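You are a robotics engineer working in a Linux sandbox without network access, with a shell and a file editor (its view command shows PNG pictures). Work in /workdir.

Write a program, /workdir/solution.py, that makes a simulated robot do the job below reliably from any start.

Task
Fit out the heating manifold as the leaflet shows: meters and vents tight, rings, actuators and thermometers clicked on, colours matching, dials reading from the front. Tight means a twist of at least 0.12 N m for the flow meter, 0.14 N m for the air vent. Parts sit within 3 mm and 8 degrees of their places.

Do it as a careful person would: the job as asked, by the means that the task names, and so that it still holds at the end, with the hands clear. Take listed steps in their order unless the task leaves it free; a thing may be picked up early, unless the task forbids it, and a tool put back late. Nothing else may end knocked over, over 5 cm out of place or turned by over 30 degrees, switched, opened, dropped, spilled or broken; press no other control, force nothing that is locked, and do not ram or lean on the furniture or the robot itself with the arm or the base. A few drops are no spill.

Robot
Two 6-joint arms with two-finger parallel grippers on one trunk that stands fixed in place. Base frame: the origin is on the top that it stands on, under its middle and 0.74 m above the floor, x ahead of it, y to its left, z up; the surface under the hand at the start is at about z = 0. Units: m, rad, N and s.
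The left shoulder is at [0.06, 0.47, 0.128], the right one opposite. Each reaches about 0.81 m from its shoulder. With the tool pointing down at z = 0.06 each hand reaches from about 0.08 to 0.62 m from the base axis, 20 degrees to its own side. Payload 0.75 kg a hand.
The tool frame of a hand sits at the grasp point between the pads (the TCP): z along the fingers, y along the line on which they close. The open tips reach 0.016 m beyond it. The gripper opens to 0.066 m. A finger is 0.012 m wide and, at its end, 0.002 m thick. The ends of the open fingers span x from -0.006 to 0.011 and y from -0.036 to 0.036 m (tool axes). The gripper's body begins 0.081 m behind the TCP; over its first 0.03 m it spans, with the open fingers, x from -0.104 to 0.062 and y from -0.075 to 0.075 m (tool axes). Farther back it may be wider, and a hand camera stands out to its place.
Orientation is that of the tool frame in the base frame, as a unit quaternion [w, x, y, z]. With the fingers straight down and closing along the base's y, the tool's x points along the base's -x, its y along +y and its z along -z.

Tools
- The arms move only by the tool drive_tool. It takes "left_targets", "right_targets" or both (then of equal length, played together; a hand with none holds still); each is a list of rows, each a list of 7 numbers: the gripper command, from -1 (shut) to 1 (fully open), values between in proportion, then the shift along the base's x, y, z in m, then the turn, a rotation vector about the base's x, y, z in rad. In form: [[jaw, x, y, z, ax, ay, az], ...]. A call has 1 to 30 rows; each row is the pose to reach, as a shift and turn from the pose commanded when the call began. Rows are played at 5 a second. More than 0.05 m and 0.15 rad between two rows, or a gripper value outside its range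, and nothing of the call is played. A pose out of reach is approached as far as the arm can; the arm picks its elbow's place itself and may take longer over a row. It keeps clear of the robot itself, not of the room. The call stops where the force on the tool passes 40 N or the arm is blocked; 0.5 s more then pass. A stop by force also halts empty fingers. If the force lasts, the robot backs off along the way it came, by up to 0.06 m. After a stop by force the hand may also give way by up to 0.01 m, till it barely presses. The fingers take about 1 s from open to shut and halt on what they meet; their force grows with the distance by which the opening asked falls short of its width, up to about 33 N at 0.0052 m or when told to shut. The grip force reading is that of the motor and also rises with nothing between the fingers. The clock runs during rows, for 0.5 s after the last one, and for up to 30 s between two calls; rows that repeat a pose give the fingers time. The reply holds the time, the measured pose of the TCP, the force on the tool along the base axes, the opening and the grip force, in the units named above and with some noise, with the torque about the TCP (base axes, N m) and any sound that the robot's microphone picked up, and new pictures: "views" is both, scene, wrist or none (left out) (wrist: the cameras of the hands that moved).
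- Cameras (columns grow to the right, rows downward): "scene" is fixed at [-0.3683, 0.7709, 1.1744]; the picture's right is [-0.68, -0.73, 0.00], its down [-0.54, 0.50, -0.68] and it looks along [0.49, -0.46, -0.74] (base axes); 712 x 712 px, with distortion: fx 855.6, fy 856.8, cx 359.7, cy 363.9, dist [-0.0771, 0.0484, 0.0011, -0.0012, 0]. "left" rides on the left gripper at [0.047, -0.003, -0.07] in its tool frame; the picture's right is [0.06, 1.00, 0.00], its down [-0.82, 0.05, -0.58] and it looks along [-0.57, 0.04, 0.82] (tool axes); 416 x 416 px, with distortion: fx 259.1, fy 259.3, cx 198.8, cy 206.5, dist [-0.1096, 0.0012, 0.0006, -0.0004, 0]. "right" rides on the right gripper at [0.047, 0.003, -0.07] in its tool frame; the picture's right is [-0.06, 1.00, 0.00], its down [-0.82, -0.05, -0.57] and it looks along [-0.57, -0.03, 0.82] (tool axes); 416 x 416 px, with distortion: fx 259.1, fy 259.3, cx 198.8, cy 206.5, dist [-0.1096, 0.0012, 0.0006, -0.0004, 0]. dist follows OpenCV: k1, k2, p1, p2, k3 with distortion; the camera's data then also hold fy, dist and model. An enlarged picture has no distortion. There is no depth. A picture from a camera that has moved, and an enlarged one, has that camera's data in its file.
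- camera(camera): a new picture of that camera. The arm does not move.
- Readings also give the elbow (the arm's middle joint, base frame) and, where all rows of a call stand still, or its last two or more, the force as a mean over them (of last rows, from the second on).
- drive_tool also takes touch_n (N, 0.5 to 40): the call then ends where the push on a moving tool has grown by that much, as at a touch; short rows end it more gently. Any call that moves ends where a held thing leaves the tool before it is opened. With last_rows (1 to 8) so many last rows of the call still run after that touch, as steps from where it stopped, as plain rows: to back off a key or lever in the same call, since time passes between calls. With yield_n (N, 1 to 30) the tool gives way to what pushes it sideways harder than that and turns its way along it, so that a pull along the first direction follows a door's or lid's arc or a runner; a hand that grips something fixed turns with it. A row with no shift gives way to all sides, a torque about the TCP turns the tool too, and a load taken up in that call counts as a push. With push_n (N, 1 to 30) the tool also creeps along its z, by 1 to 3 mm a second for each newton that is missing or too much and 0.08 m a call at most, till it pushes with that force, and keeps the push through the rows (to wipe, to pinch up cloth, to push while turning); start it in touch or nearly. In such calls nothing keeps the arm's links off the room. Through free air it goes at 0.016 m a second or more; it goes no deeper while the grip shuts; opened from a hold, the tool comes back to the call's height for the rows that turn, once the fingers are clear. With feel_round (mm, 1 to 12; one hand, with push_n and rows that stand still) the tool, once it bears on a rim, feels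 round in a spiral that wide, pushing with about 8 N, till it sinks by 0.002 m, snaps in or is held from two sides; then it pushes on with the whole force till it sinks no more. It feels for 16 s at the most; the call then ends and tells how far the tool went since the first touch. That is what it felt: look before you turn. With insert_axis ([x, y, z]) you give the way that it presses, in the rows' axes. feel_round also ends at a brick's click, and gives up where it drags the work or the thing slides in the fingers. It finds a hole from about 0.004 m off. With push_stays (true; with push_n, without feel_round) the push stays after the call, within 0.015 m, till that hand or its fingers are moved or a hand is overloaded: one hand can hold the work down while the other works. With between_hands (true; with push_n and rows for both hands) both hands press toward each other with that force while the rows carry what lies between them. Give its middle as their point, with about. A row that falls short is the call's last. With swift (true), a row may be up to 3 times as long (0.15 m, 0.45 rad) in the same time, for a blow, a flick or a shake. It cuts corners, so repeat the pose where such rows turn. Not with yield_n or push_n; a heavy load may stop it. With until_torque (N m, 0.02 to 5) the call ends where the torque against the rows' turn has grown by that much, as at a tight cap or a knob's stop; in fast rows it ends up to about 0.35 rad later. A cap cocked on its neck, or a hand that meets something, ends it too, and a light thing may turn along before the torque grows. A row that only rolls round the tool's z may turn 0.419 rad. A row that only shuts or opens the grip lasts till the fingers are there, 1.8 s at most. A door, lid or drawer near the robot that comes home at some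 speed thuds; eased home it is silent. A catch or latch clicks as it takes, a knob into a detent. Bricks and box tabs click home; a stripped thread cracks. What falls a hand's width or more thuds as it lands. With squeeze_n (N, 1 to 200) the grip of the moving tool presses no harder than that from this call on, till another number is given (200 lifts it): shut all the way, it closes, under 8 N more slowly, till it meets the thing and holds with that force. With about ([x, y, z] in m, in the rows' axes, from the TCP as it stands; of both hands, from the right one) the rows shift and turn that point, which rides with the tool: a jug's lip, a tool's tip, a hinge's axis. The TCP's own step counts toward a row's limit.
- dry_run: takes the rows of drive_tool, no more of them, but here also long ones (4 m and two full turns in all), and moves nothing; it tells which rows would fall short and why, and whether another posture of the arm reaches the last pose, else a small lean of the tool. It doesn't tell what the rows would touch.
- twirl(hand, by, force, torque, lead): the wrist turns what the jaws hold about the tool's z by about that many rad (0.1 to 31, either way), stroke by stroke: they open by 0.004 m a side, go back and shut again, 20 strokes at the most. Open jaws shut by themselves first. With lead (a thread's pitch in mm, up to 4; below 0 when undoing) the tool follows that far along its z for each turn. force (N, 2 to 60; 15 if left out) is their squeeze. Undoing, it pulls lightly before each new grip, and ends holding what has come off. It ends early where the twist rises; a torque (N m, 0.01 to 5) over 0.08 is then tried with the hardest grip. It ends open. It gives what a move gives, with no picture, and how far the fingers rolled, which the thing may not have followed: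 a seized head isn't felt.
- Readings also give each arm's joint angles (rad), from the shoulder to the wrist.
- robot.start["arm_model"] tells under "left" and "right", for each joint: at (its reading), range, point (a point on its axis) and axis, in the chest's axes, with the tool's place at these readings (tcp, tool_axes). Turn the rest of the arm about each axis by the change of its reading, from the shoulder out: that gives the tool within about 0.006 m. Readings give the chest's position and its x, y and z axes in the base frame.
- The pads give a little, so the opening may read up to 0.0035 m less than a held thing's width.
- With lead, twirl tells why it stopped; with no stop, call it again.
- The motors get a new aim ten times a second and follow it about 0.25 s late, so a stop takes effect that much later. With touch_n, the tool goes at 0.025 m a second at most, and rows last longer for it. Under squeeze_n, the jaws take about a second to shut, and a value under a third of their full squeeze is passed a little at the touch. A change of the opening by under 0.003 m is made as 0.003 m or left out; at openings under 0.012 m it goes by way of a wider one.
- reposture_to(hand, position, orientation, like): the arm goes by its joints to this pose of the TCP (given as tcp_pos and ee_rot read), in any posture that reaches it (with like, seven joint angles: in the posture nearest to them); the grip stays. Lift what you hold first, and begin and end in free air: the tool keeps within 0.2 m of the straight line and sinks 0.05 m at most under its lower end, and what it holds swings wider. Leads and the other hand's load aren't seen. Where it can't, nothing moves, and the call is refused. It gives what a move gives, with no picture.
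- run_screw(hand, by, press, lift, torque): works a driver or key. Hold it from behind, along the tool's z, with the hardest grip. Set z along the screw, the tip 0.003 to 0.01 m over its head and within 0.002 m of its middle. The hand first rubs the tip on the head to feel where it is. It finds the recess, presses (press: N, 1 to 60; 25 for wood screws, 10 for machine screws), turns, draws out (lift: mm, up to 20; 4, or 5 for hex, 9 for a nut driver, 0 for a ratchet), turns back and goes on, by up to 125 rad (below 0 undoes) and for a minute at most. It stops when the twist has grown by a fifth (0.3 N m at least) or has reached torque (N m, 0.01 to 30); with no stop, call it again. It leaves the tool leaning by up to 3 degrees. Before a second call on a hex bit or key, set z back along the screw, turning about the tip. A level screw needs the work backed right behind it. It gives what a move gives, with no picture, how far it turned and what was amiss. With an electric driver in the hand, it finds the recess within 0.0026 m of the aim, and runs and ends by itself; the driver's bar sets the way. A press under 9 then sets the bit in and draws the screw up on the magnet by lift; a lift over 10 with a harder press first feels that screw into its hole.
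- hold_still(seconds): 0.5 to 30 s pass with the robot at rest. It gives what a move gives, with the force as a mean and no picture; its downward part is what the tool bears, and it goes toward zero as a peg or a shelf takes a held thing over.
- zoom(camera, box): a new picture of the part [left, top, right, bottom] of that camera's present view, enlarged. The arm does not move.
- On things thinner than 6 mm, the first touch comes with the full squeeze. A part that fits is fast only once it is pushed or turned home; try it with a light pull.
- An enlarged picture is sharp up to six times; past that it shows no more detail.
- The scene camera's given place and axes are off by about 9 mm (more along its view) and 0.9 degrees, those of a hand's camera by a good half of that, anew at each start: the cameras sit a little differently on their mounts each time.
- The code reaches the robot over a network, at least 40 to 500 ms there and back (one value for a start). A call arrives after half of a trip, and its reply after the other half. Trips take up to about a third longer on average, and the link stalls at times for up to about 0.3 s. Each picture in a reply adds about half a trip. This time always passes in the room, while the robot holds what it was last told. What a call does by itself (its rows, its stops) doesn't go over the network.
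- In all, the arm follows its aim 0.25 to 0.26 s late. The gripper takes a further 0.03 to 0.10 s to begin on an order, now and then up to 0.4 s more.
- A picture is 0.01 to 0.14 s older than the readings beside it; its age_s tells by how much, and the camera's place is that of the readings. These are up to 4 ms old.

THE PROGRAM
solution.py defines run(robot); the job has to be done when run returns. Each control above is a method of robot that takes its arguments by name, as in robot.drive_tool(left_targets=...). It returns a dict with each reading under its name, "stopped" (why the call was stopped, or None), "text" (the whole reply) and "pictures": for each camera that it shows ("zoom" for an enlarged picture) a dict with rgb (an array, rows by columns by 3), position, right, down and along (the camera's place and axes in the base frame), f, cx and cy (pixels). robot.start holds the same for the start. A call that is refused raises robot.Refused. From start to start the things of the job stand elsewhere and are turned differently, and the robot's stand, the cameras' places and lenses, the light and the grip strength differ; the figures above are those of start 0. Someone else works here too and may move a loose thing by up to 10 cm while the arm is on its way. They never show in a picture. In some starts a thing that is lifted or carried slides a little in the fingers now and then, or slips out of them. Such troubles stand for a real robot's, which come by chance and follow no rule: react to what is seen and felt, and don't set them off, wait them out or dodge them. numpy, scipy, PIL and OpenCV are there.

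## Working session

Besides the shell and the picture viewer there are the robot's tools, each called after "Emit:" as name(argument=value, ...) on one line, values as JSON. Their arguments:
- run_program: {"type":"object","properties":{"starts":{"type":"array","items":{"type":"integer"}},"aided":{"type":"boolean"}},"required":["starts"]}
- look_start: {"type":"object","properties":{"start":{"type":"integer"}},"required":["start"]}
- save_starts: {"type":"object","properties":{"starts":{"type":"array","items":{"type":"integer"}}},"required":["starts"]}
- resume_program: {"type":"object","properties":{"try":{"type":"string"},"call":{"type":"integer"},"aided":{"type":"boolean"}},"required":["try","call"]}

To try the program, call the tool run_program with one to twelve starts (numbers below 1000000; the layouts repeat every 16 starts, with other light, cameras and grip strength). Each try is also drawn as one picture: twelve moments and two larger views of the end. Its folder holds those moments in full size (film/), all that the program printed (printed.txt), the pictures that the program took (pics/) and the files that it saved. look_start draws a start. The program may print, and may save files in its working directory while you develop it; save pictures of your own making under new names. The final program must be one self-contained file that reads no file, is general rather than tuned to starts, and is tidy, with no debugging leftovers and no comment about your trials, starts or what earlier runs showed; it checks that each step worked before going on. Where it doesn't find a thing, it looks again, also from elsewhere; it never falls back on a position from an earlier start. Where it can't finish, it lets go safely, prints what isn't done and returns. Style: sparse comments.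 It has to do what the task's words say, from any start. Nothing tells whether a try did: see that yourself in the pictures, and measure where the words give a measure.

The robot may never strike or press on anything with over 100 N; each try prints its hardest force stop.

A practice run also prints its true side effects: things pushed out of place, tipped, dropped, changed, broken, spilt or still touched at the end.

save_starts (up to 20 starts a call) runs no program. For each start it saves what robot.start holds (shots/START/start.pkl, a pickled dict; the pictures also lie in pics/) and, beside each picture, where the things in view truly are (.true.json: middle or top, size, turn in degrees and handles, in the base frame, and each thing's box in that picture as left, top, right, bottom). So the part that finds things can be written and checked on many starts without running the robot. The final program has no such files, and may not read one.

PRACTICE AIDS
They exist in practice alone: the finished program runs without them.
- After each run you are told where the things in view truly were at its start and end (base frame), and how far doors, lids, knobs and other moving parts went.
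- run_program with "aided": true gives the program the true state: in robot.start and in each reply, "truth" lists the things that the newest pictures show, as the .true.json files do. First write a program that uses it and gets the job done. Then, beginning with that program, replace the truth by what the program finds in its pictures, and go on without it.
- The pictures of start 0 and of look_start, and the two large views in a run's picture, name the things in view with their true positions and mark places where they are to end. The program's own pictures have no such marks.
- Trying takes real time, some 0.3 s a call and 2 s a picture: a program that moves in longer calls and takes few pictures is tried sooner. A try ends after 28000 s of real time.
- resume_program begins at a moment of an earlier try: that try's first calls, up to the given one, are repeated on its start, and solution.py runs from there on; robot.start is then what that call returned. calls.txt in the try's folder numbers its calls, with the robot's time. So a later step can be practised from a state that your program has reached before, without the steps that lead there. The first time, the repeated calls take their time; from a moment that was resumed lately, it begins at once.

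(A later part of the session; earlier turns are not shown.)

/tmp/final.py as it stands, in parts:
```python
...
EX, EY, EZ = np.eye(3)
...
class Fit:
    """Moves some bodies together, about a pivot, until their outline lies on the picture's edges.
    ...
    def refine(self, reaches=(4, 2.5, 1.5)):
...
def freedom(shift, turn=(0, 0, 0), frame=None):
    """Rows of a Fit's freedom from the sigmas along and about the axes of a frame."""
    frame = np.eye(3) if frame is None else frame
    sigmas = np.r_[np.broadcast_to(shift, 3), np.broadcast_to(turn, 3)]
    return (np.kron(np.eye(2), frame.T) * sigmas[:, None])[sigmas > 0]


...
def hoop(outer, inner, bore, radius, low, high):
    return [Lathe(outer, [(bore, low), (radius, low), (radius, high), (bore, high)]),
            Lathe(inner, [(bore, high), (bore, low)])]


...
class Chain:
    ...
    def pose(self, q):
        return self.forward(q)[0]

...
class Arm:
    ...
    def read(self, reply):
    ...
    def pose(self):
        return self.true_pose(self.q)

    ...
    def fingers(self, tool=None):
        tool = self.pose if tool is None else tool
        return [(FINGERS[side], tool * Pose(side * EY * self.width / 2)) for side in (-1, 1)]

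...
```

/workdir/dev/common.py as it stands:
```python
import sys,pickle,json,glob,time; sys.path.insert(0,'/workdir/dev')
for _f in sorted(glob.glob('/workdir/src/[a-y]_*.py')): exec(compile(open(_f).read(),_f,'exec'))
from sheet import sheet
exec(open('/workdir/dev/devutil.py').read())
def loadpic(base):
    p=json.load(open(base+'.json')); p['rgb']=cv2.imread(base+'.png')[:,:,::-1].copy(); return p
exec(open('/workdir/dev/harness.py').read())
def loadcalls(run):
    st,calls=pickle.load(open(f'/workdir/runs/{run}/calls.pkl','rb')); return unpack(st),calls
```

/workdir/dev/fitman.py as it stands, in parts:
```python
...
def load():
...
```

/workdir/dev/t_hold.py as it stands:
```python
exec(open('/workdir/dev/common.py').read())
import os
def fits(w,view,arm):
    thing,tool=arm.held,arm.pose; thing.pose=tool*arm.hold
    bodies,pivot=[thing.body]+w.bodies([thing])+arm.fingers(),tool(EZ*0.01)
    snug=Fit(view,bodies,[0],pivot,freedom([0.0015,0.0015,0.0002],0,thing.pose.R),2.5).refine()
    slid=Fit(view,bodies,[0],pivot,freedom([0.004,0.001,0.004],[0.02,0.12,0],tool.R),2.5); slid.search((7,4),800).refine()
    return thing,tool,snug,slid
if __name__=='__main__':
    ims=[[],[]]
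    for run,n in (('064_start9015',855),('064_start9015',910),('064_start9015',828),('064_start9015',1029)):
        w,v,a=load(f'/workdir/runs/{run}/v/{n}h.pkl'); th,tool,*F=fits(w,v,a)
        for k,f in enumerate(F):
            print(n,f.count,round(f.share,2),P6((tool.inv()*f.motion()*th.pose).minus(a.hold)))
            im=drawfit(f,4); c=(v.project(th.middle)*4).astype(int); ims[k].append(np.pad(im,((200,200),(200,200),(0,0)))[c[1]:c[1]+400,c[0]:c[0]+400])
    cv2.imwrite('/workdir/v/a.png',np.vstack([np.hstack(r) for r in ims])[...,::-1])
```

```bash
cd /workdir && cat src/g_job.py
```

```text
# ---------------------------------------------------------------- the job

# Yaw of the hand against its arm, tilt, and distance of the pictures by which an arm is calibrated.
STUDIES = [(0, 0, 0.34), (0.7, -0.1, 0.3), (1.3, -0.35, 0.28), (0, 0.3, 0.36), (-0.7, -0.2, 0.28),
           (-1.3, -0.35, 0.28), (0, -0.3, 0.26)]
PROOF = 30
TIGHT = 0.23
ASKEW = 0.07
PROUD = 2.5 * MM
# Sideways offsets of the tries at a hole.
TRIES = np.array([(0, 0), (0, 0), (1.5, 0), (-1.2, 0.9), (0.5, -1.4), (0.5, 1.4), (-1.2, -0.9)]) * MM


class Job:
    def __init__(self, robot):
        self.robot = robot
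        self.arms = [Arm(robot, name) for name in ("left", "right")]
        self.active = None
        self.world = World()
        self.trying = []

    def run(self):
        try:
            self.prepare()
        except (Mishap, self.robot.Refused) as trouble:
            print("Nothing is fitted:", trouble)
            return
        for site in self.world.sites * 2:
            if not site.done and (site.under is None or site.under.done):
                self.fit(site)
            if all(other.done for other in self.world.sites if other.kind is site.kind):
                self.world.things = [thing for thing in self.world.things if thing.kind is not site.kind or thing.site]
        self.finish()

    def finish(self):
        self.attempt(self.park, self.active) or self.attempt(self.park, self.active)
        for site in self.world.sites:
            if not site.done:
                print("Not done:", site.name)

    def attempt(self, step, *arguments):
        """Whether a step went well; if not, the hand draws back and the pose that it was trying is shunned."""
        self.trying = []
        try:
            step(*arguments)
            return True
        except (Mishap, self.robot.Refused) as trouble:
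            print("Trying again after:", trouble)
        self.world.shunned += self.trying
        try:
            self.recover(self.active)
        except (Mishap, self.robot.Refused) as trouble:
            print("Could not draw back:", trouble)
        return False

    def recover(self, arm):
        arm.bear(arm.pose)
        if arm.held and not self.grips(arm, arm.held.kind):
            arm.held.pose = arm.pose * arm.hold
            self.world.lose(arm.held)
            arm.held = None
        if not arm.held and arm.jaw < -0.99 and arm.width > 0.004:
            arm.grip(arm.width + PLAY)
        rise = np.clip(0.17 - arm.pose.p[2], 0.005, 0.05)
        aside = 0.02 * (rise < 0.02 and arm.near_trunk(arm.pose))
        arm.follow([arm.pose.moved((aside, 0, rise))], 0.01, bearing=True)
        arm.anchor()

    # ---- getting about and looking

    def travel(self, arm, goal, opening=None):
        if self.active not in (None, arm):
            self.park(self.active)
        self.active = arm
        arm.follow(route(self.world, arm, goal, max(arm.width, opening or 0)), jaw=opening)

    def rest_pose(self, arm, azimuth=0.85):
        azimuth *= np.sign(arm.shoulder[1])
        return hand_pose(arm.shoulder * (1, 1, 0) + rot(EZ * azimuth) @ (0.27, 0, 0.25), azimuth)

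    def park(self, arm):
        self.travel(arm, self.rest_pose(arm))

    def look(self, arm, site=None):
        view = arm.look()
        if arm.held:
            arm.held.pose = arm.pose * arm.hold
        arm.sight(view, self.world.bodies() + arm.fingers(), [0], focus=site and site.pose.p + EZ * 0.015)
        if arm.held:
            self.check_hold(arm, view)
        self.world.survey(view, arm.fingers())
        return view

    def prepare(self):
        world = self.world
        for arm in self.arms:
            arm.anchor()
            azimuth = heading(arm.pose.p - arm.shoulder) * np.sign(arm.shoulder[1])
            arm.follow([self.rest_pose(arm, azimuth), self.rest_pose(arm)], jaw=OPEN)
        self.find_furniture()
        views = [(view, arm.fingers(arm.true_pose(view.q))) for arm in self.arms[::-1] for view in self.study(arm)]
        world.robot = [(TRUNK, Pose(np.mean([arm.shoulder - arm.chain.shoulder for arm in self.arms], 0) * (1, 1, 0)))]
        world.robot += [(ARM_BASE, Pose(arm.shoulder * (1, 1, 0))) for arm in self.arms]
        world.lay_out(world.read_labels([view for view, _ in views]))
        for view, hand in views * (world.easel_proof <= PROOF):
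            world.find_easel(view, hand)
        for view, hand in views:
            world.easel = world.refit(view, hand, 1, 0.007)
            world.survey(view, hand)
        self.search(KINDS)

    def find_furniture(self):
        """Tries the scene camera with the arms in various places, then the hands' cameras."""
        world = self.world
        for azimuth in (1.5, 0.2, 0.85):
            world.find_furniture(View(self.robot.camera(camera="scene")["pictures"]["scene"]), 0.012)
            if world.easel_proof > PROOF:
                break
            for arm in self.arms:
                arm.follow([self.rest_pose(arm, azimuth)])
        for arm in self.arms:
            if world.manifold is None:
                arm.follow([self.rest_pose(arm, -0.95).moved(EZ * 0.05)])
                world.find_furniture(arm.look(), 0.05)
                arm.follow([self.rest_pose(arm)])
        if world.manifold is None:
            raise Mishap("the manifold was not found")

    def study(self, arm):
        """Calibrates an arm by pictures of its fingers and of the manifold."""
        world, room = self.world, Room(self.world)
        for aside in (0.06, 0.0, 0.12):
            target = world.manifold([-0.02, aside * np.sign(arm.shoulder[1]), 0.04])
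            views = []
            arm.forget()
            for turn, tilt, distance in STUDIES:
                pose = hand_pose(target, heading(target - arm.shoulder) + turn, tilt)
                pose.p -= pose.R @ arm.mount([0, -0.25 * distance, distance])
                pose.p[2] = max(pose.p[2], 0.18)
                margin = 0.03 if views else 0.07
                while norm((pose.p - arm.shoulder)[:2]) > 0.28 and not (
                        arm.reaches(pose, 0.02) and room.shares(pose(hand_skin(OPEN)), margin).min() > 0.99):
                    pose.p -= 0.01 * unit((pose.p - arm.shoulder) * (1, 1, 0))
                if not self.attempt(self.travel, arm, pose, OPEN):
                    continue
                view = arm.look()
                if arm.sight(view, world.furniture() + arm.fingers(), [0]):
                    views.append(view)
            if len(views) >= 5 and arm.sight_fingers(views):
                for view in views:
                    view.pose = arm.camera_model(view.q)[0]
                return views
        raise Mishap(f"the {arm.name} hand's camera does not make out the manifold and the fingers")

    def search(self, kinds, looks=36):
        """Looks from one place after another until no thing of these kinds is missing."""
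        world = self.world
        grid = np.stack(np.meshgrid(np.arange(-0.05, 0.66, 0.025), np.arange(-0.85, 0.9, 0.025), 0), -1).reshape(-1, 3)
        points = np.array([p + EZ * (level + 0.012) for p in grid for level in world.levels(p)])
        weights = np.exp(-np.sum(((points - world.manifold.p) / (0.3, 0.55, 1)) ** 2, 1))
        if any(kind.stem and world.missing(kind) for kind in kinds):
            weights[np.isclose(points[:, 2], TRAY_TOP + 0.012)] *= 12
        for lost in [lost for kind in kinds if world.missing(kind) for lost in world.lost[kind]]:
            distances = np.linalg.norm((points - lost)[:, :2], axis=1)
            weights += 20 * np.exp(-(distances / 0.11) ** 2) + np.exp(-(distances / 0.3) ** 2)
        for _ in range(looks):
            if not any(world.missing(kind) for kind in kinds):
                return
            arm, tool, left = lookout(world, self.arms, self.active, points, weights)
            weights *= left
            if self.attempt(self.travel, arm, tool, OPEN):
                self.look(arm)

    # ---- one part

    def fit(self, site):
        site.mishaps, site.stops, self.world.shunned, self.world.letdowns = 0, [], [], []
        for _ in range(40):
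            step = self.deliver if self.active.held else self.fasten if site.thing else self.fetch
            site.mishaps += not self.attempt(step, site)
            if site.done or site.mishaps > 11:
                break
        for _ in range(3):
            if self.active.held:
                self.attempt(self.deliver, site, True)

    def grips(self, arm, kind):
        return arm.jaw < -0.99 and -0.005 < arm.width - kind.width < 0.003

    def hover(self, tool, thing):
        top, up = thing.pose(thing.kind.corners)[:, 2].max(), EZ - tool.R[2, 1] * tool.R[:, 1]
        return tool.moved(up / up[2] * max(top + 0.014 - tool(hand_skin(0))[:, 2].min(), 0.025))

    def give_up(self, thing):
        self.world.letdowns.append(thing)
        if thing in self.world.things:
            self.world.lose(thing)

    def choose(self, site):
        """Cost, arm, grasp and thing to take next for a site."""
        things = self.world.loose(site.kind)
        things.sort(key=lambda thing: (not thing.upright, norm(thing.middle - site.pose.p)))
        plans, options = [Plan(self.world, self.arms, thing, site) for thing in things], []
        for direct, plan in itertools.product((True, False), plans):
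            options.append((*plan.best(plan.thing, plan.onto_site if direct else plan.onto_table), plan.thing))
            if cheapest(options)[0] < DETOUR * (max(len(site.stops), 1) if direct else 2):
                break
        return cheapest(options)

    def approach(self, arm, tool, thing, opening):
        """Looks at a thing from above; gives the hand's pose as that corrects it, or None if it no longer suits."""
        world = self.world
        before, thing.range, self.trying = thing.pose, np.inf, [tool]
        above, wide = self.hover(tool, thing), thing.kind.width + 2 * PLAY
        self.travel(arm, above, wide if Room(world, thing).cost(arm, above, wide) < np.inf else opening)
        self.look(arm)
        if thing not in world.present:
            self.give_up(thing)
            raise Mishap(f"the {thing.kind.name} is not where it was seen")
        change = thing.pose.minus(before)
        if norm(change[:3]) < 0.01 and norm(change[3:]) < 0.3:
            tool = Pose(thing.pose.p, rot(swing(before.axis, thing.pose.axis)) @ before.R) * before.inv() * tool
            if Room(world, thing).cost(arm, tool, opening) < np.inf and arm.permits(tool, opening):
                return tool
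            world.shunned.append(tool)
        return None

    def fetch(self, site):
        world, kind = self.world, site.kind
        if world.missing(kind):
            self.search([kind], 4 if world.loose(kind) else 36)
        if world.adopt(site):
            return
        cost, *choice = self.choose(site)
        if cost == np.inf:
            return self.dislodge(site)
        arm, grasp, thing = choice
        grasp = self.approach(arm, grasp, thing, kind.width + PLAY)
        if grasp is None or world.adopt(site):
            return
        arm.follow([self.hover(grasp, thing).moved(-0.008 * EZ), grasp.moved(0.006 * EZ)], 0.015, jaw=kind.width + PLAY)
        arm.settle(grasp.moved(0.005 * EZ), 0.002)
        self.close_on(arm, kind, grasp, 0.004)
        arm.held, arm.hold, thing.held, self.trying = thing, arm.pose.inv() * thing.pose, True, []
        arm.hold.p -= EY * arm.hold(EZ * kind.grip)[1]
        arm.follow([arm.pose.moved(EZ * (kind.stem + 0.012))], 0.01)

    def dislodge(self, site):
        """Pushes a thing out of a corner in which it can't be taken; failing that, gives it up."""
        world, things = self.world, self.world.loose(site.kind)
        cost, *choice = cheapest((*Plan(world, self.arms, thing, site).shove(Room(world)), thing) for thing in things)
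        if cost == np.inf:
            for thing in things:
                self.give_up(thing)
            site.mishaps += 0 if things else 5
            raise Mishap(f"no {site.kind.name} can be taken")
        arm, tool, way, thing = choice
        site.mishaps += 1
        tool = self.approach(arm, tool, thing, 0)
        if tool is not None:
            arm.grip(0)
            arm.follow([tool], 0.01)
            arm.follow([tool.moved(way)], 0.005)
            thing.pose, thing.range = thing.pose.moved(way), np.inf
            clear = tool.moved(way - 0.012 * unit(way))
            arm.follow([clear, self.hover(clear, thing)], 0.012)
            arm.grip(site.kind.width + PLAY)
            self.look(arm)

    def close_on(self, arm, kind, grasp, speed, opening=None):
        arm.follow([grasp], speed, opening)
        if arm.settle(grasp, 0.0011) > 0.0035:
            raise Mishap(f"the hand did not get to the {kind.name}")
        arm.grip(0)
        if not self.grips(arm, kind):
            raise Mishap(f"the fingers did not close on the {kind.name}")

    def check_hold(self, arm, view):
        """Measures how the thing lies in the fingers; it may have slid."""
        thing, tool = arm.held, arm.pose
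        thing.pose = tool * arm.hold
        bodies, pivot = [thing.body] + self.world.bodies([thing]) + arm.fingers(), tool(EZ * 0.01)
        snug = Fit(view, bodies, [0], pivot, freedom([0.0015, 0.0015, 0.0002], 0, thing.pose.R), 2.5).refine()
        slid = Fit(view, bodies, [0], pivot, freedom([0.004, 0.001, 0.004], [0.02, 0.12, 0], tool.R), 2.5)
        slid.search((7, 4), 800).refine()
        differs = (slid.motion() * thing.pose).minus(snug.motion() * thing.pose)
        fit = slid if slid.count > 1.3 * snug.count and (abs(differs[2]) > 0.002 or norm(differs[3:]) > 0.05) else snug
        if fit.count < 15 or fit.share < 0.4:
            return
        thing.pose = fit.motion() * thing.pose
        if thing.kind.dial:
            self.world.read_dial(view, thing, arm.fingers())
        arm.hold = tool.inv() * thing.pose

    def deliver(self, site, set_aside=False):
        arm = self.active
        thing, kind, hold = arm.held, arm.held.kind, arm.hold
        plan = Plan(self.world, self.arms, thing, site)
        cost, tool = NOWHERE if set_aside or kind is not site.kind else plan.onto_site(arm, hold)
        direct = cost < np.inf
        if not direct:
            cost, tool = plan.onto_table(arm, hold)
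            if cost == np.inf:
                cost, tool = plan.anywhere(arm, hold)
            if cost == np.inf:
                raise Mishap(f"there is no room to set the {kind.name} down")
        goal = tool * hold
        above = Pose([*goal.p[:2], kind.rim if direct else goal.p[2]], goal.R).moved(EZ * 0.016)
        self.trying = [tool]
        self.travel(arm, above * hold.inv())
        self.look(arm, site if direct else None)
        if not self.grips(arm, kind):
            raise Mishap(f"the {kind.name} has left the fingers")
        change = arm.hold.minus(hold)
        if norm(change[:3]) > 0.005 or norm(change[3:]) > 0.12:
            return
        if direct:
            self.insert(arm, site, goal)
        else:
            site.stops.append(goal.p)
            self.set_down(arm, goal)

    def align(self, arm, pose, tolerance):
        """Brings the origin of the held thing to a pose just short of where it will touch."""
        tool = pose * arm.hold.inv()
        arm.follow([tool], 0.008)
        arm.settle(tool, tolerance, arm.hold.p)

    def let_go(self, arm, pose):
        thing = arm.held
        arm.bear(arm.pose)
        arm.grip(thing.kind.width + PLAY)
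        thing.pose, thing.held, thing.range, arm.held = Pose(pose.p, rot(rotvec(pose.R))), False, np.inf, None
        return thing

    def set_down(self, arm, goal):
        self.align(arm, goal.moved(EZ * 0.003), 0.0015)
        arm.follow([goal.moved(EZ * -0.001) * arm.hold.inv()], 0.003, bearing=True)
        arm.bear(goal * arm.hold.inv(), 2)
        rests = arm.pose * arm.hold
        thing = self.let_go(arm, Pose([*rests.p[:2], goal.p[2]], goal.R))
        arm.follow([self.hover(arm.pose, thing)], 0.012)
        self.look(arm)

    def insert(self, arm, site, goal):
        kind = site.kind

        def tool_at(z):
            return Pose([*(goal.p[:2] + offset), z], goal.R) * arm.hold.inv()

        def height():
            return (arm.pose * arm.hold).p[2]

        arm.sounds, site.clicked = "", False
        first = max(kind.entered, kind.rim - 0.009)
        for offset in TRIES:
            self.align(arm, tool_at(kind.rim + 0.003) * arm.hold, 0.0009)
            arm.follow([tool_at(first)], 0.003, bearing=True)
            arm.bear(tool_at(first), 3)
            if height() < (kind.rim + first) / 2:
                break
            arm.bear(arm.pose)
            arm.follow([arm.pose.moved(EZ * 0.007)], 0.008)
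        else:
            raise Mishap(f"the {kind.name} caught on the rim")
        if kind.entered < first:
            arm.follow([tool_at(kind.entered)], 0.006, bearing=True)
            arm.bear(tool_at(kind.entered), 4)
            if height() > kind.entered + 0.004:
                raise Mishap(f"the {kind.name} stuck on its way")
        if kind.press and (not kind.dial or arm.held.dial_read and abs(site.askew(arm.pose * arm.hold)) < ASKEW):
            self.press(arm, (12, 22, 30))
        site.thing = self.let_go(arm, Pose([*goal.p[:2], height()], goal.R))
        site.thing.site, site.clicked = site, "snap" in arm.sounds
        self.leave(arm, site)

    def press(self, arm, forces):
        pose = arm.pose.moved(EZ * -0.002)
        for force in forces:
            if "snap" not in arm.sounds:
                arm.bear(Pose([*pose.p[:2], min(pose.p[2], arm.pose.p[2] - 0.002)], pose.R), force)

    def sees(self, arm, site):
        return self.world.check_site(self.look(arm, site), site, arm.fingers())

    def inspect(self, arm, site):
        """Checks that the site's thing is there and measures how high it stands."""
        if self.sees(arm, site):
            return
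        arm.follow([self.hover(arm.pose, site.thing)], 0.012)
        above, there = arm.pose, self.sees(arm, site)
        # Glare may hide it from one side.
        for turn in (1.2, -1.2):
            aside = Pose(site.pose.p, rot(EZ * turn)) * above.moved(-site.pose.p)
            if not there and Room(self.world).cost(arm, aside, arm.width) < np.inf:
                self.travel(arm, aside)
                there = self.sees(arm, site)
                self.travel(arm, above)
        if not there:
            self.world.lose(site.thing)
            self.look(arm)
            raise Mishap(f"the {site.name} is not in its place")

    def fasten(self, site):
        kind = site.kind
        if kind.threaded:
            self.screw(site)
        if kind.dial:
            self.turn_dial(site)
        if kind.press and not site.clicked:
            self.press_on_top(site)
            if kind.dial:
                self.turn_dial(site)
        if site.gap > PROUD and not site.clicked:
            self.check_height(site)
        site.done = True

    def check_height(self, site):
        """Measures again with the hand upright, whose camera then sees the thing from the side."""
        arm, first, last = self.turner(site)
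        above = self.hover(site_grasp(arm, site, (first + last) / 2), site.thing)
        self.travel(arm, above, site.kind.width + TURNING_PLAY)
        self.inspect(arm, site)
        if site.gap > PROUD:
            site.thing.site = site.thing = None
            raise Mishap(f"the {site.name} stands too high")

    def press_on_top(self, site):
        kind, thing = site.kind, site.thing
        room = Room(self.world, thing)
        options = []
        for arm, yaw, tilt in itertools.product(self.arms, YAWS, (0, 0.2, -0.2)):
            tool = hand_pose(thing.pose(EZ * kind.top), yaw, tilt)
            tool.p -= tool.R @ (3.6 * MM - 5 * MM * np.sign(tilt), 0, TIP)
            options.append((room.cost(arm, tool, kind.press) + 3 * abs(tilt) + (arm is not self.active), arm, tool))
        cost, arm, tool = cheapest(options)
        if cost == np.inf:
            raise Mishap(f"the {site.name} cannot be reached")
        self.trying = [tool]
        self.travel(arm, tool.moved(EZ * 0.018), kind.press)
        self.look(arm, site)
        arm.sounds = ""
        arm.follow([tool.moved(EZ * 0.003)], 0.008)
        arm.settle(tool.moved(EZ * 0.0025), 0.0008)
        arm.follow([tool.moved(EZ * -0.001)], 0.003, bearing=True)
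        self.press(arm, (15, 28, 34, 39, 44))
        site.clicked = "snap" in arm.sounds
        arm.bear(arm.pose)
        arm.follow([tool.moved(EZ * 0.02)], 0.01)
        arm.grip(kind.width + PLAY)
        self.inspect(arm, site)
        if not site.clicked and (site.mishaps < 2 or site.gap > 0.001):
            raise Mishap(f"the {site.name} did not click")

    def turner(self, site):
        """The arm that turns a site's thing best, and the ends of its stroke."""
        angles, arm = max(((rolls(self.world, arm, site), arm) for arm in self.arms),
                          key=lambda option: len(option[0]) - 20 * norm(option[1].shoulder - site.pose.p))
        if len(angles) < 3:
            raise Mishap(f"the {site.name} cannot be turned")
        return arm, angles[0], angles[-1]

    def take_hold(self, arm, site, angle):
        """Grips the thing on a site from above, after a look at it."""
        grasp = site_grasp(arm, site, angle)
        if norm((grasp.p - arm.pose.p)[:2]) > 0.004 or norm(grasp.minus(arm.pose)[3:]) > 0.3 or arm.jaw < -0.99:
            self.travel(arm, self.hover(grasp, site.thing), site.kind.width + TURNING_PLAY)
        self.inspect(arm, site)
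        self.close_on(arm, site.kind, site_grasp(arm, site, angle), 0.012, site.kind.width + TURNING_PLAY)

    def leave(self, arm, site):
        arm.follow([self.hover(arm.pose, site.thing)], 0.012)
        self.inspect(arm, site)

    def turn_dial(self, site):
        """Later rounds use other parts of the stroke, and so read the dial from other sides."""
        shares = [0.5, 0.5, 0.25, 0.75, 0.5]
        while not site.thing.dial_read or abs(site.askew(site.thing.pose)) >= ASKEW:
            if not shares:
                raise Mishap(f"the {site.name} does not read from the front")
            arm, first, last = self.turner(site)
            by = np.clip(site.askew(site.thing.pose), last - first, first - last)
            self.take_hold(arm, site, last + max(by, 0) + shares.pop(0) * (first - last - abs(by)))
            arm.roll(by)
            arm.grip(site.kind.width + TURNING_PLAY)
            site.thing.pose, site.thing.dial_read = site.thing.pose.moved(0, -EZ * by), False
            self.leave(arm, site)

    def screw(self, site):
        arm, first, last = self.turner(site)
        idle, twists = [0.12], [0.1 * bool(site.mishaps)]
        for _ in range(int(60 / (first - last))):
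            self.take_hold(arm, site, first)
            arm.bear(arm.pose.moved(EZ * -0.001), 3)
            rolled, gap = 0, site.gap
            while rolled < first - last - 0.2 and twists[-1] < TIGHT:
                by = 0.08 if max(twists[-2:]) > 0.07 else 0.2 if gap < 0.0008 else 0.41
                reading = arm.roll(by)
                twists.append(reading - np.median(idle))
                idle += [reading] * bool(twists[-1] < 0.07)
                rolled, gap = rolled + by, gap - by / (2 * np.pi) * PITCH
            arm.bear(arm.pose)
            arm.grip(site.kind.width + TURNING_PLAY)
            if twists[-1] >= TIGHT:
                self.leave(arm, site)
                if min(gap, site.gap) > 0.0016 and site.mishaps < 4:
                    raise Mishap(f"the {site.name} binds before it is home")
                return
            arm.roll(-rolled)
        raise Mishap(f"the {site.name} does not get tight")


def run(robot):
    Job(robot).run()
```

```bash
cd /workdir && nproc && cat > dev/t_hold3.py <<'EOF'
__name__='x'; exec(open('/workdir/dev/t_hold.py').read())
import multiprocessing as mp
files=[r[0] for r in pickle.load(open('/workdir/dev/holds.pkl','rb')) if r[1]=='collar']
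D=[load(f) for f in files]
print(len(D))
def ev(p):
    sol=hoop("red","wine",*p); out=[]
    for w,view,arm in D[::2]:
        thing,tool=arm.held,arm.pose; thing.pose=tool*arm.hold
        bodies,pivot=[(sol,thing.pose)]+w.bodies([thing])+arm.fingers(),tool(EZ*0.01)
        s=Fit(view,bodies,[0],pivot,freedom([0.0015,0.0015,0.0002],0,thing.pose.R),2.5).refine()
        out.append((s.count,s.share))
    return p,np.mean(out,0)
P=[(b,r,lo,hi) for b in (7.8,8.1,8.4) for r in (12.2,12.5) for lo in (0.7,0.2) for hi in (11.5,12,12.4)]
with mp.Pool(4) as pool:
    for p,o in pool.imap(ev,P): print(p,o.round(3),flush=True)
EOF
time python dev/t_hold3.py
```

```text
2
134Traceback (most recent call last):
  File "/workdir/dev/t_hold3.py", line 16, in <module>
    for p,o in pool.imap(ev,P): print(p,o.round(3),flush=True)
               ~~~~~~~~~^^^^^^
    raise value
    put(task)
    ~~~^^^^^^
    self._send_bytes(_ForkingPickler.dumps(obj))
                     ~~~~~~~~~~~~~~~~~~~~~^^^^^
    cls(buf, protocol).dump(obj)
    ~~~~~~~~~~~~~~~~~~~~~~~^^^^^
_pickle.PicklingError: Can't pickle <function ev at 0x7fce15f2b2e0>: import of module 'x' failed

real	0m2.286s
user	0m1.876s
sys	0m0.567s
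```

```bash
cd /workdir && sed -i 's/^with mp.Pool(4) as pool:/if 1:/; s/pool.imap(ev,P)/map(ev,P)/' dev/t_hold3.py && time python dev/t_hold3.py
```

```text
134
(7.8, 12.2, 0.7, 11.5) [169.597   0.637]
(7.8, 12.2, 0.7, 12) [163.284   0.609]
(7.8, 12.2, 0.7, 12.4) [152.284   0.566]
(7.8, 12.2, 0.2, 11.5) [158.731   0.598]
(7.8, 12.2, 0.2, 12) [149.045   0.559]
(7.8, 12.2, 0.2, 12.4) [140.522   0.525]
(7.8, 12.5, 0.7, 11.5) [172.224   0.653]
(7.8, 12.5, 0.7, 12) [150.851   0.569]
(7.8, 12.5, 0.7, 12.4) [132.642   0.5  ]
(7.8, 12.5, 0.2, 11.5) [156.881   0.597]
(7.8, 12.5, 0.2, 12) [134.866   0.51 ]
(7.8, 12.5, 0.2, 12.4) [126.925   0.479]
(8.1, 12.2, 0.7, 11.5) [148.269   0.545]
(8.1, 12.2, 0.7, 12) [167.567   0.613]
(8.1, 12.2, 0.7, 12.4) [172.821   0.629]
(8.1, 12.2, 0.2, 11.5) [163.746   0.603]
(8.1, 12.2, 0.2, 12) [171.313   0.628]
(8.1, 12.2, 0.2, 12.4) [170.985   0.624]
(8.1, 12.5, 0.7, 11.5) [156.836   0.584]
(8.1, 12.5, 0.7, 12) [156.746   0.58 ]
(8.1, 12.5, 0.7, 12.4) [149.925   0.552]
(8.1, 12.5, 0.2, 11.5) [163.134   0.607]
(8.1, 12.5, 0.2, 12) [156.866   0.581]
(8.1, 12.5, 0.2, 12.4) [145.254   0.535]
(8.4, 12.2, 0.7, 11.5) [132.239   0.475]
(8.4, 12.2, 0.7, 12) [150.119   0.537]
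(8.4, 12.2, 0.7, 12.4) [163.373   0.583]
(8.4, 12.2, 0.2, 11.5) [145.075   0.524]
(8.4, 12.2, 0.2, 12) [169.552   0.609]
(8.4, 12.2, 0.2, 12.4) [176.821   0.632]
(8.4, 12.5, 0.7, 11.5) [126.866   0.463]
(8.4, 12.5, 0.7, 12) [140.552   0.51 ]
(8.4, 12.5, 0.7, 12.4) [141.925   0.513]
(8.4, 12.5, 0.2, 11.5) [144.866   0.531]
(8.4, 12.5, 0.2, 12) [150.269   0.546]
(8.4, 12.5, 0.2, 12.4) [149.269   0.541]
real	0m49.817s
user	0m48.926s
sys	0m0.381s
```

```bash
cd /workdir && python - <<'EOF'
import pickle,numpy as np
rows=pickle.load(open('dev/holds.pkl','rb'))
for r in rows:
    if r[4]>1.25*r[2]: print(r[0][14:],r[1],r[2],r[4],'ratio %.2f snugshare %.2f slidshare %.2f along %.1f turn %.1f'%(r[4]/max(1,r[2]),r[3],r[5],r[6],r[7]),r[8],r[9])
EOF
```

```text
047_start1297/v/331h.pkl meter 147 192 ratio 1.31 snugshare 0.68 slidshare 0.88 along -0.6 turn 0.5 [ 0.2 -0.1 -0.8] [ 0.8  0.  -1.4 -0.2  0.5  0. ]
047_start1299/v/182h.pkl meter 128 167 ratio 1.30 snugshare 0.62 slidshare 0.79 along -0.6 turn 0.5 [-0.4 -0.2 -0.6] [-0.1  0.1 -1.1 -0.5 -0.1 -0. ]
047_start1299/v/836h.pkl collar 150 188 ratio 1.25 snugshare 0.60 slidshare 0.71 along -2.7 turn 0.3 [ 0.4  0.3 -0.1] [ 1.3  0.  -2.7 -0.3  0.1  0. ]
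047_start1301/v/931h.pkl collar 122 169 ratio 1.39 snugshare 0.50 slidshare 0.67 along -2.1 turn 1.7 [-0.1 -0.3 -0.1] [ 0.7 -0.  -2.   0.  -1.7 -0. ]
047_start1305/v/909h.pkl collar 137 183 ratio 1.34 snugshare 0.52 slidshare 0.66 along -4.1 turn 2.2 [ 0.3  0.3 -0.2] [ 2.3  0.  -4.  -1.4  1.7 -0. ]
047_start1307/v/619h.pkl vent 127 160 ratio 1.26 snugshare 0.65 slidshare 0.82 along -0.0 turn 1.7 [-0.2 -0.3  0.1] [ 0.2  1.2  0.2 -1.6  0.5 -0. ]
047_start1307/v/890h.pkl collar 134 181 ratio 1.35 snugshare 0.52 slidshare 0.70 along -1.0 turn 1.9 [ 0.8  0.4 -0.3] [ 1.3  0.3 -1.   0.3 -1.9  0. ]
047_start1308/v/980h.pkl collar 132 174 ratio 1.32 snugshare 0.50 slidshare 0.63 along -2.3 turn 0.6 [-0.5  0.2 -0.2] [ 0.4  0.  -2.3  0.3 -0.5  0. ]
047_start1311/v/543h.pkl vent 114 188 ratio 1.65 snugshare 0.54 slidshare 0.88 along 0.4 turn 2.5 [-0.3 -0.8  0.1] [-0.4  1.5  0.4 -2.4  0.3  0. ]
047_start1315/v/207h.pkl meter 128 173 ratio 1.35 snugshare 0.63 slidshare 0.83 along -1.3 turn 0.6 [ 0.  -0.1 -0.3] [ 0.4  0.1 -1.4 -0.2 -0.5 -0. ]
047_start1315/v/681h.pkl vent 82 136 ratio 1.66 snugshare 0.46 slidshare 0.77 along 0.2 turn 3.5 [ 0.2 -0.6 -0.1] [-0.   2.6 -0.  -3.5 -0.2  0. ]
047_start2005/v/1166h.pkl actuator 115 295 ratio 2.57 snugshare 0.35 slidshare 0.95 along 4.1 turn 0.6 [1.2 0.9 0.2] [ 0.3  0.5  4.2 -0.1  0.6 -0. ]
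048_start1297/v/905h.pkl ring 142 178 ratio 1.25 snugshare 0.45 slidshare 0.59 along -0.3 turn 1.9 [-0.2  0.1 -0.1] [-0.1  0.  -0.3  0.5 -1.8  0. ]
048_start1312/v/511h.pkl vent 83 106 ratio 1.28 snugshare 0.48 slidshare 0.58 along -1.7 turn 0.2 [ 0.   0.4 -0.1] [ 1.1  0.7 -1.4 -0.2 -0.1 -0. ]
048_start1314/v/1063h.pkl actuator 112 174 ratio 1.55 snugshare 0.24 slidshare 0.41 along 4.4 turn 4.4 [ 0.1  0.1 -0. ] [2.6 0.5 3.6 0.5 4.3 0. ]
048_start1314/v/428h.pkl meter 163 210 ratio 1.29 snugshare 0.69 slidshare 0.90 along -0.8 turn 0.6 [-0.6  0.1 -0.3] [ 0.   0.1 -1.1 -0.1  0.6 -0. ]
048_start1314/v/562h.pkl vent 134 180 ratio 1.34 snugshare 0.64 slidshare 0.85 along 0.2 turn 2.3 [1.2 0.6 0. ] [ 1.  -1.4  0.1  2.3 -0.1  0. ]
048_start1314/v/892h.pkl collar 152 196 ratio 1.29 snugshare 0.52 slidshare 0.67 along -1.7 turn 0.5 [-0.7  0.1 -0.2] [-0.   0.1 -1.8 -0.4 -0.3  0. ]
048_start1316/v/335h.pkl meter 132 172 ratio 1.30 snugshare 0.77 slidshare 0.97 along -1.4 turn 1.7 [-0.2 -0.1 -0.1] [ 0.   0.5 -1.3 -1.4 -0.8  0. ]
048_start1319/v/626h.pkl vent 144 185 ratio 1.28 snugshare 0.65 slidshare 0.85 along 0.3 turn 1.4 [-0.1 -0.1  0.1] [-0.1 -1.1  0.4  1.3  0.4  0. ]
048_start1320/v/599h.pkl vent 148 209 ratio 1.41 snugshare 0.63 slidshare 0.90 along 1.9 turn 0.4 [1.3 0.3 0.4] [ 0.4 -0.1  2.   0.3  0.3  0. ]
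048_start1320/v/730h.pkl vent 119 152 ratio 1.28 snugshare 0.66 slidshare 0.78 along -1.1 turn 1.3 [ 0.1  0.2 -0.1] [ 1.5  0.8 -0.7 -0.8  1.   0. ]
048_start1320/v/881h.pkl collar 129 184 ratio 1.43 snugshare 0.51 slidshare 0.70 along -2.4 turn 2.0 [ 0.2 -0.3 -0. ] [ 1.3 -0.1 -2.2 -2.   0.3 -0. ]
048_start1323/v/818h.pkl collar 126 193 ratio 1.53 snugshare 0.48 slidshare 0.70 along -3.6 turn 0.7 [-0.9  0.1  0. ] [ 0.6  0.5 -3.2 -0.1 -0.7 -0. ]
048_start1324/v/1290h.pkl actuator 144 290 ratio 2.01 snugshare 0.45 slidshare 0.93 along 2.6 turn 0.4 [0.5 0.2 0.4] [-0.2  0.4  2.9 -0.3  0.2  0. ]
048_start1324/v/132h.pkl meter 125 165 ratio 1.32 snugshare 0.58 slidshare 0.78 along 3.6 turn 0.5 [0.9 0.2 0.1] [-0.8  0.1  3.4 -0.1 -0.5 -0. ]
048_start1325/v/994h.pkl ring 123 211 ratio 1.72 snugshare 0.43 slidshare 0.73 along 2.3 turn 11.3 [-0.2  0.9  0.1] [ -2.2  -0.2   2.    4.2 -10.5   0. ]
060_start8039/v/472h.pkl meter 133 170 ratio 1.28 snugshare 0.69 slidshare 0.89 along -1.6 turn 0.5 [-0.6 -0.1 -0.1] [-0.  -0.  -1.6 -0.4 -0.3 -0. ]
064_start9008/v/532h.pkl vent 80 104 ratio 1.30 snugshare 0.42 slidshare 0.61 along 2.1 turn 1.3 [0.4 0.2 0.1] [-2.1 -0.2  1.4  0.3 -1.3 -0. ]
064_start9015/v/1009h.pkl collar 99 139 ratio 1.40 snugshare 0.42 slidshare 0.60 along 0.5 turn 6.4 [-0.7  0.7  0.3] [-0.   0.2  0.7  0.1  6.4  0. ]
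064_start9015/v/335h.pkl meter 101 128 ratio 1.27 snugshare 0.69 slidshare 0.88 along -0.3 turn 1.5 [ 0.2 -0.2 -0.3] [ 1.1 -0.2 -0.7  0.1  1.5  0. ]
064_start9015/v/855h.pkl collar 127 168 ratio 1.32 snugshare 0.53 slidshare 0.65 along -4.6 turn 0.5 [ 0.2  0.5 -0.1] [ 2.3  0.7 -4.1  0.4  0.3  0. ]
064_start9015/v/910h.pkl collar 107 152 ratio 1.42 snugshare 0.50 slidshare 0.68 along -4.6 turn 1.2 [-0.  -0.7 -0.1] [ 2.1 -1.  -4.1 -0.7  1.   0. ]
```

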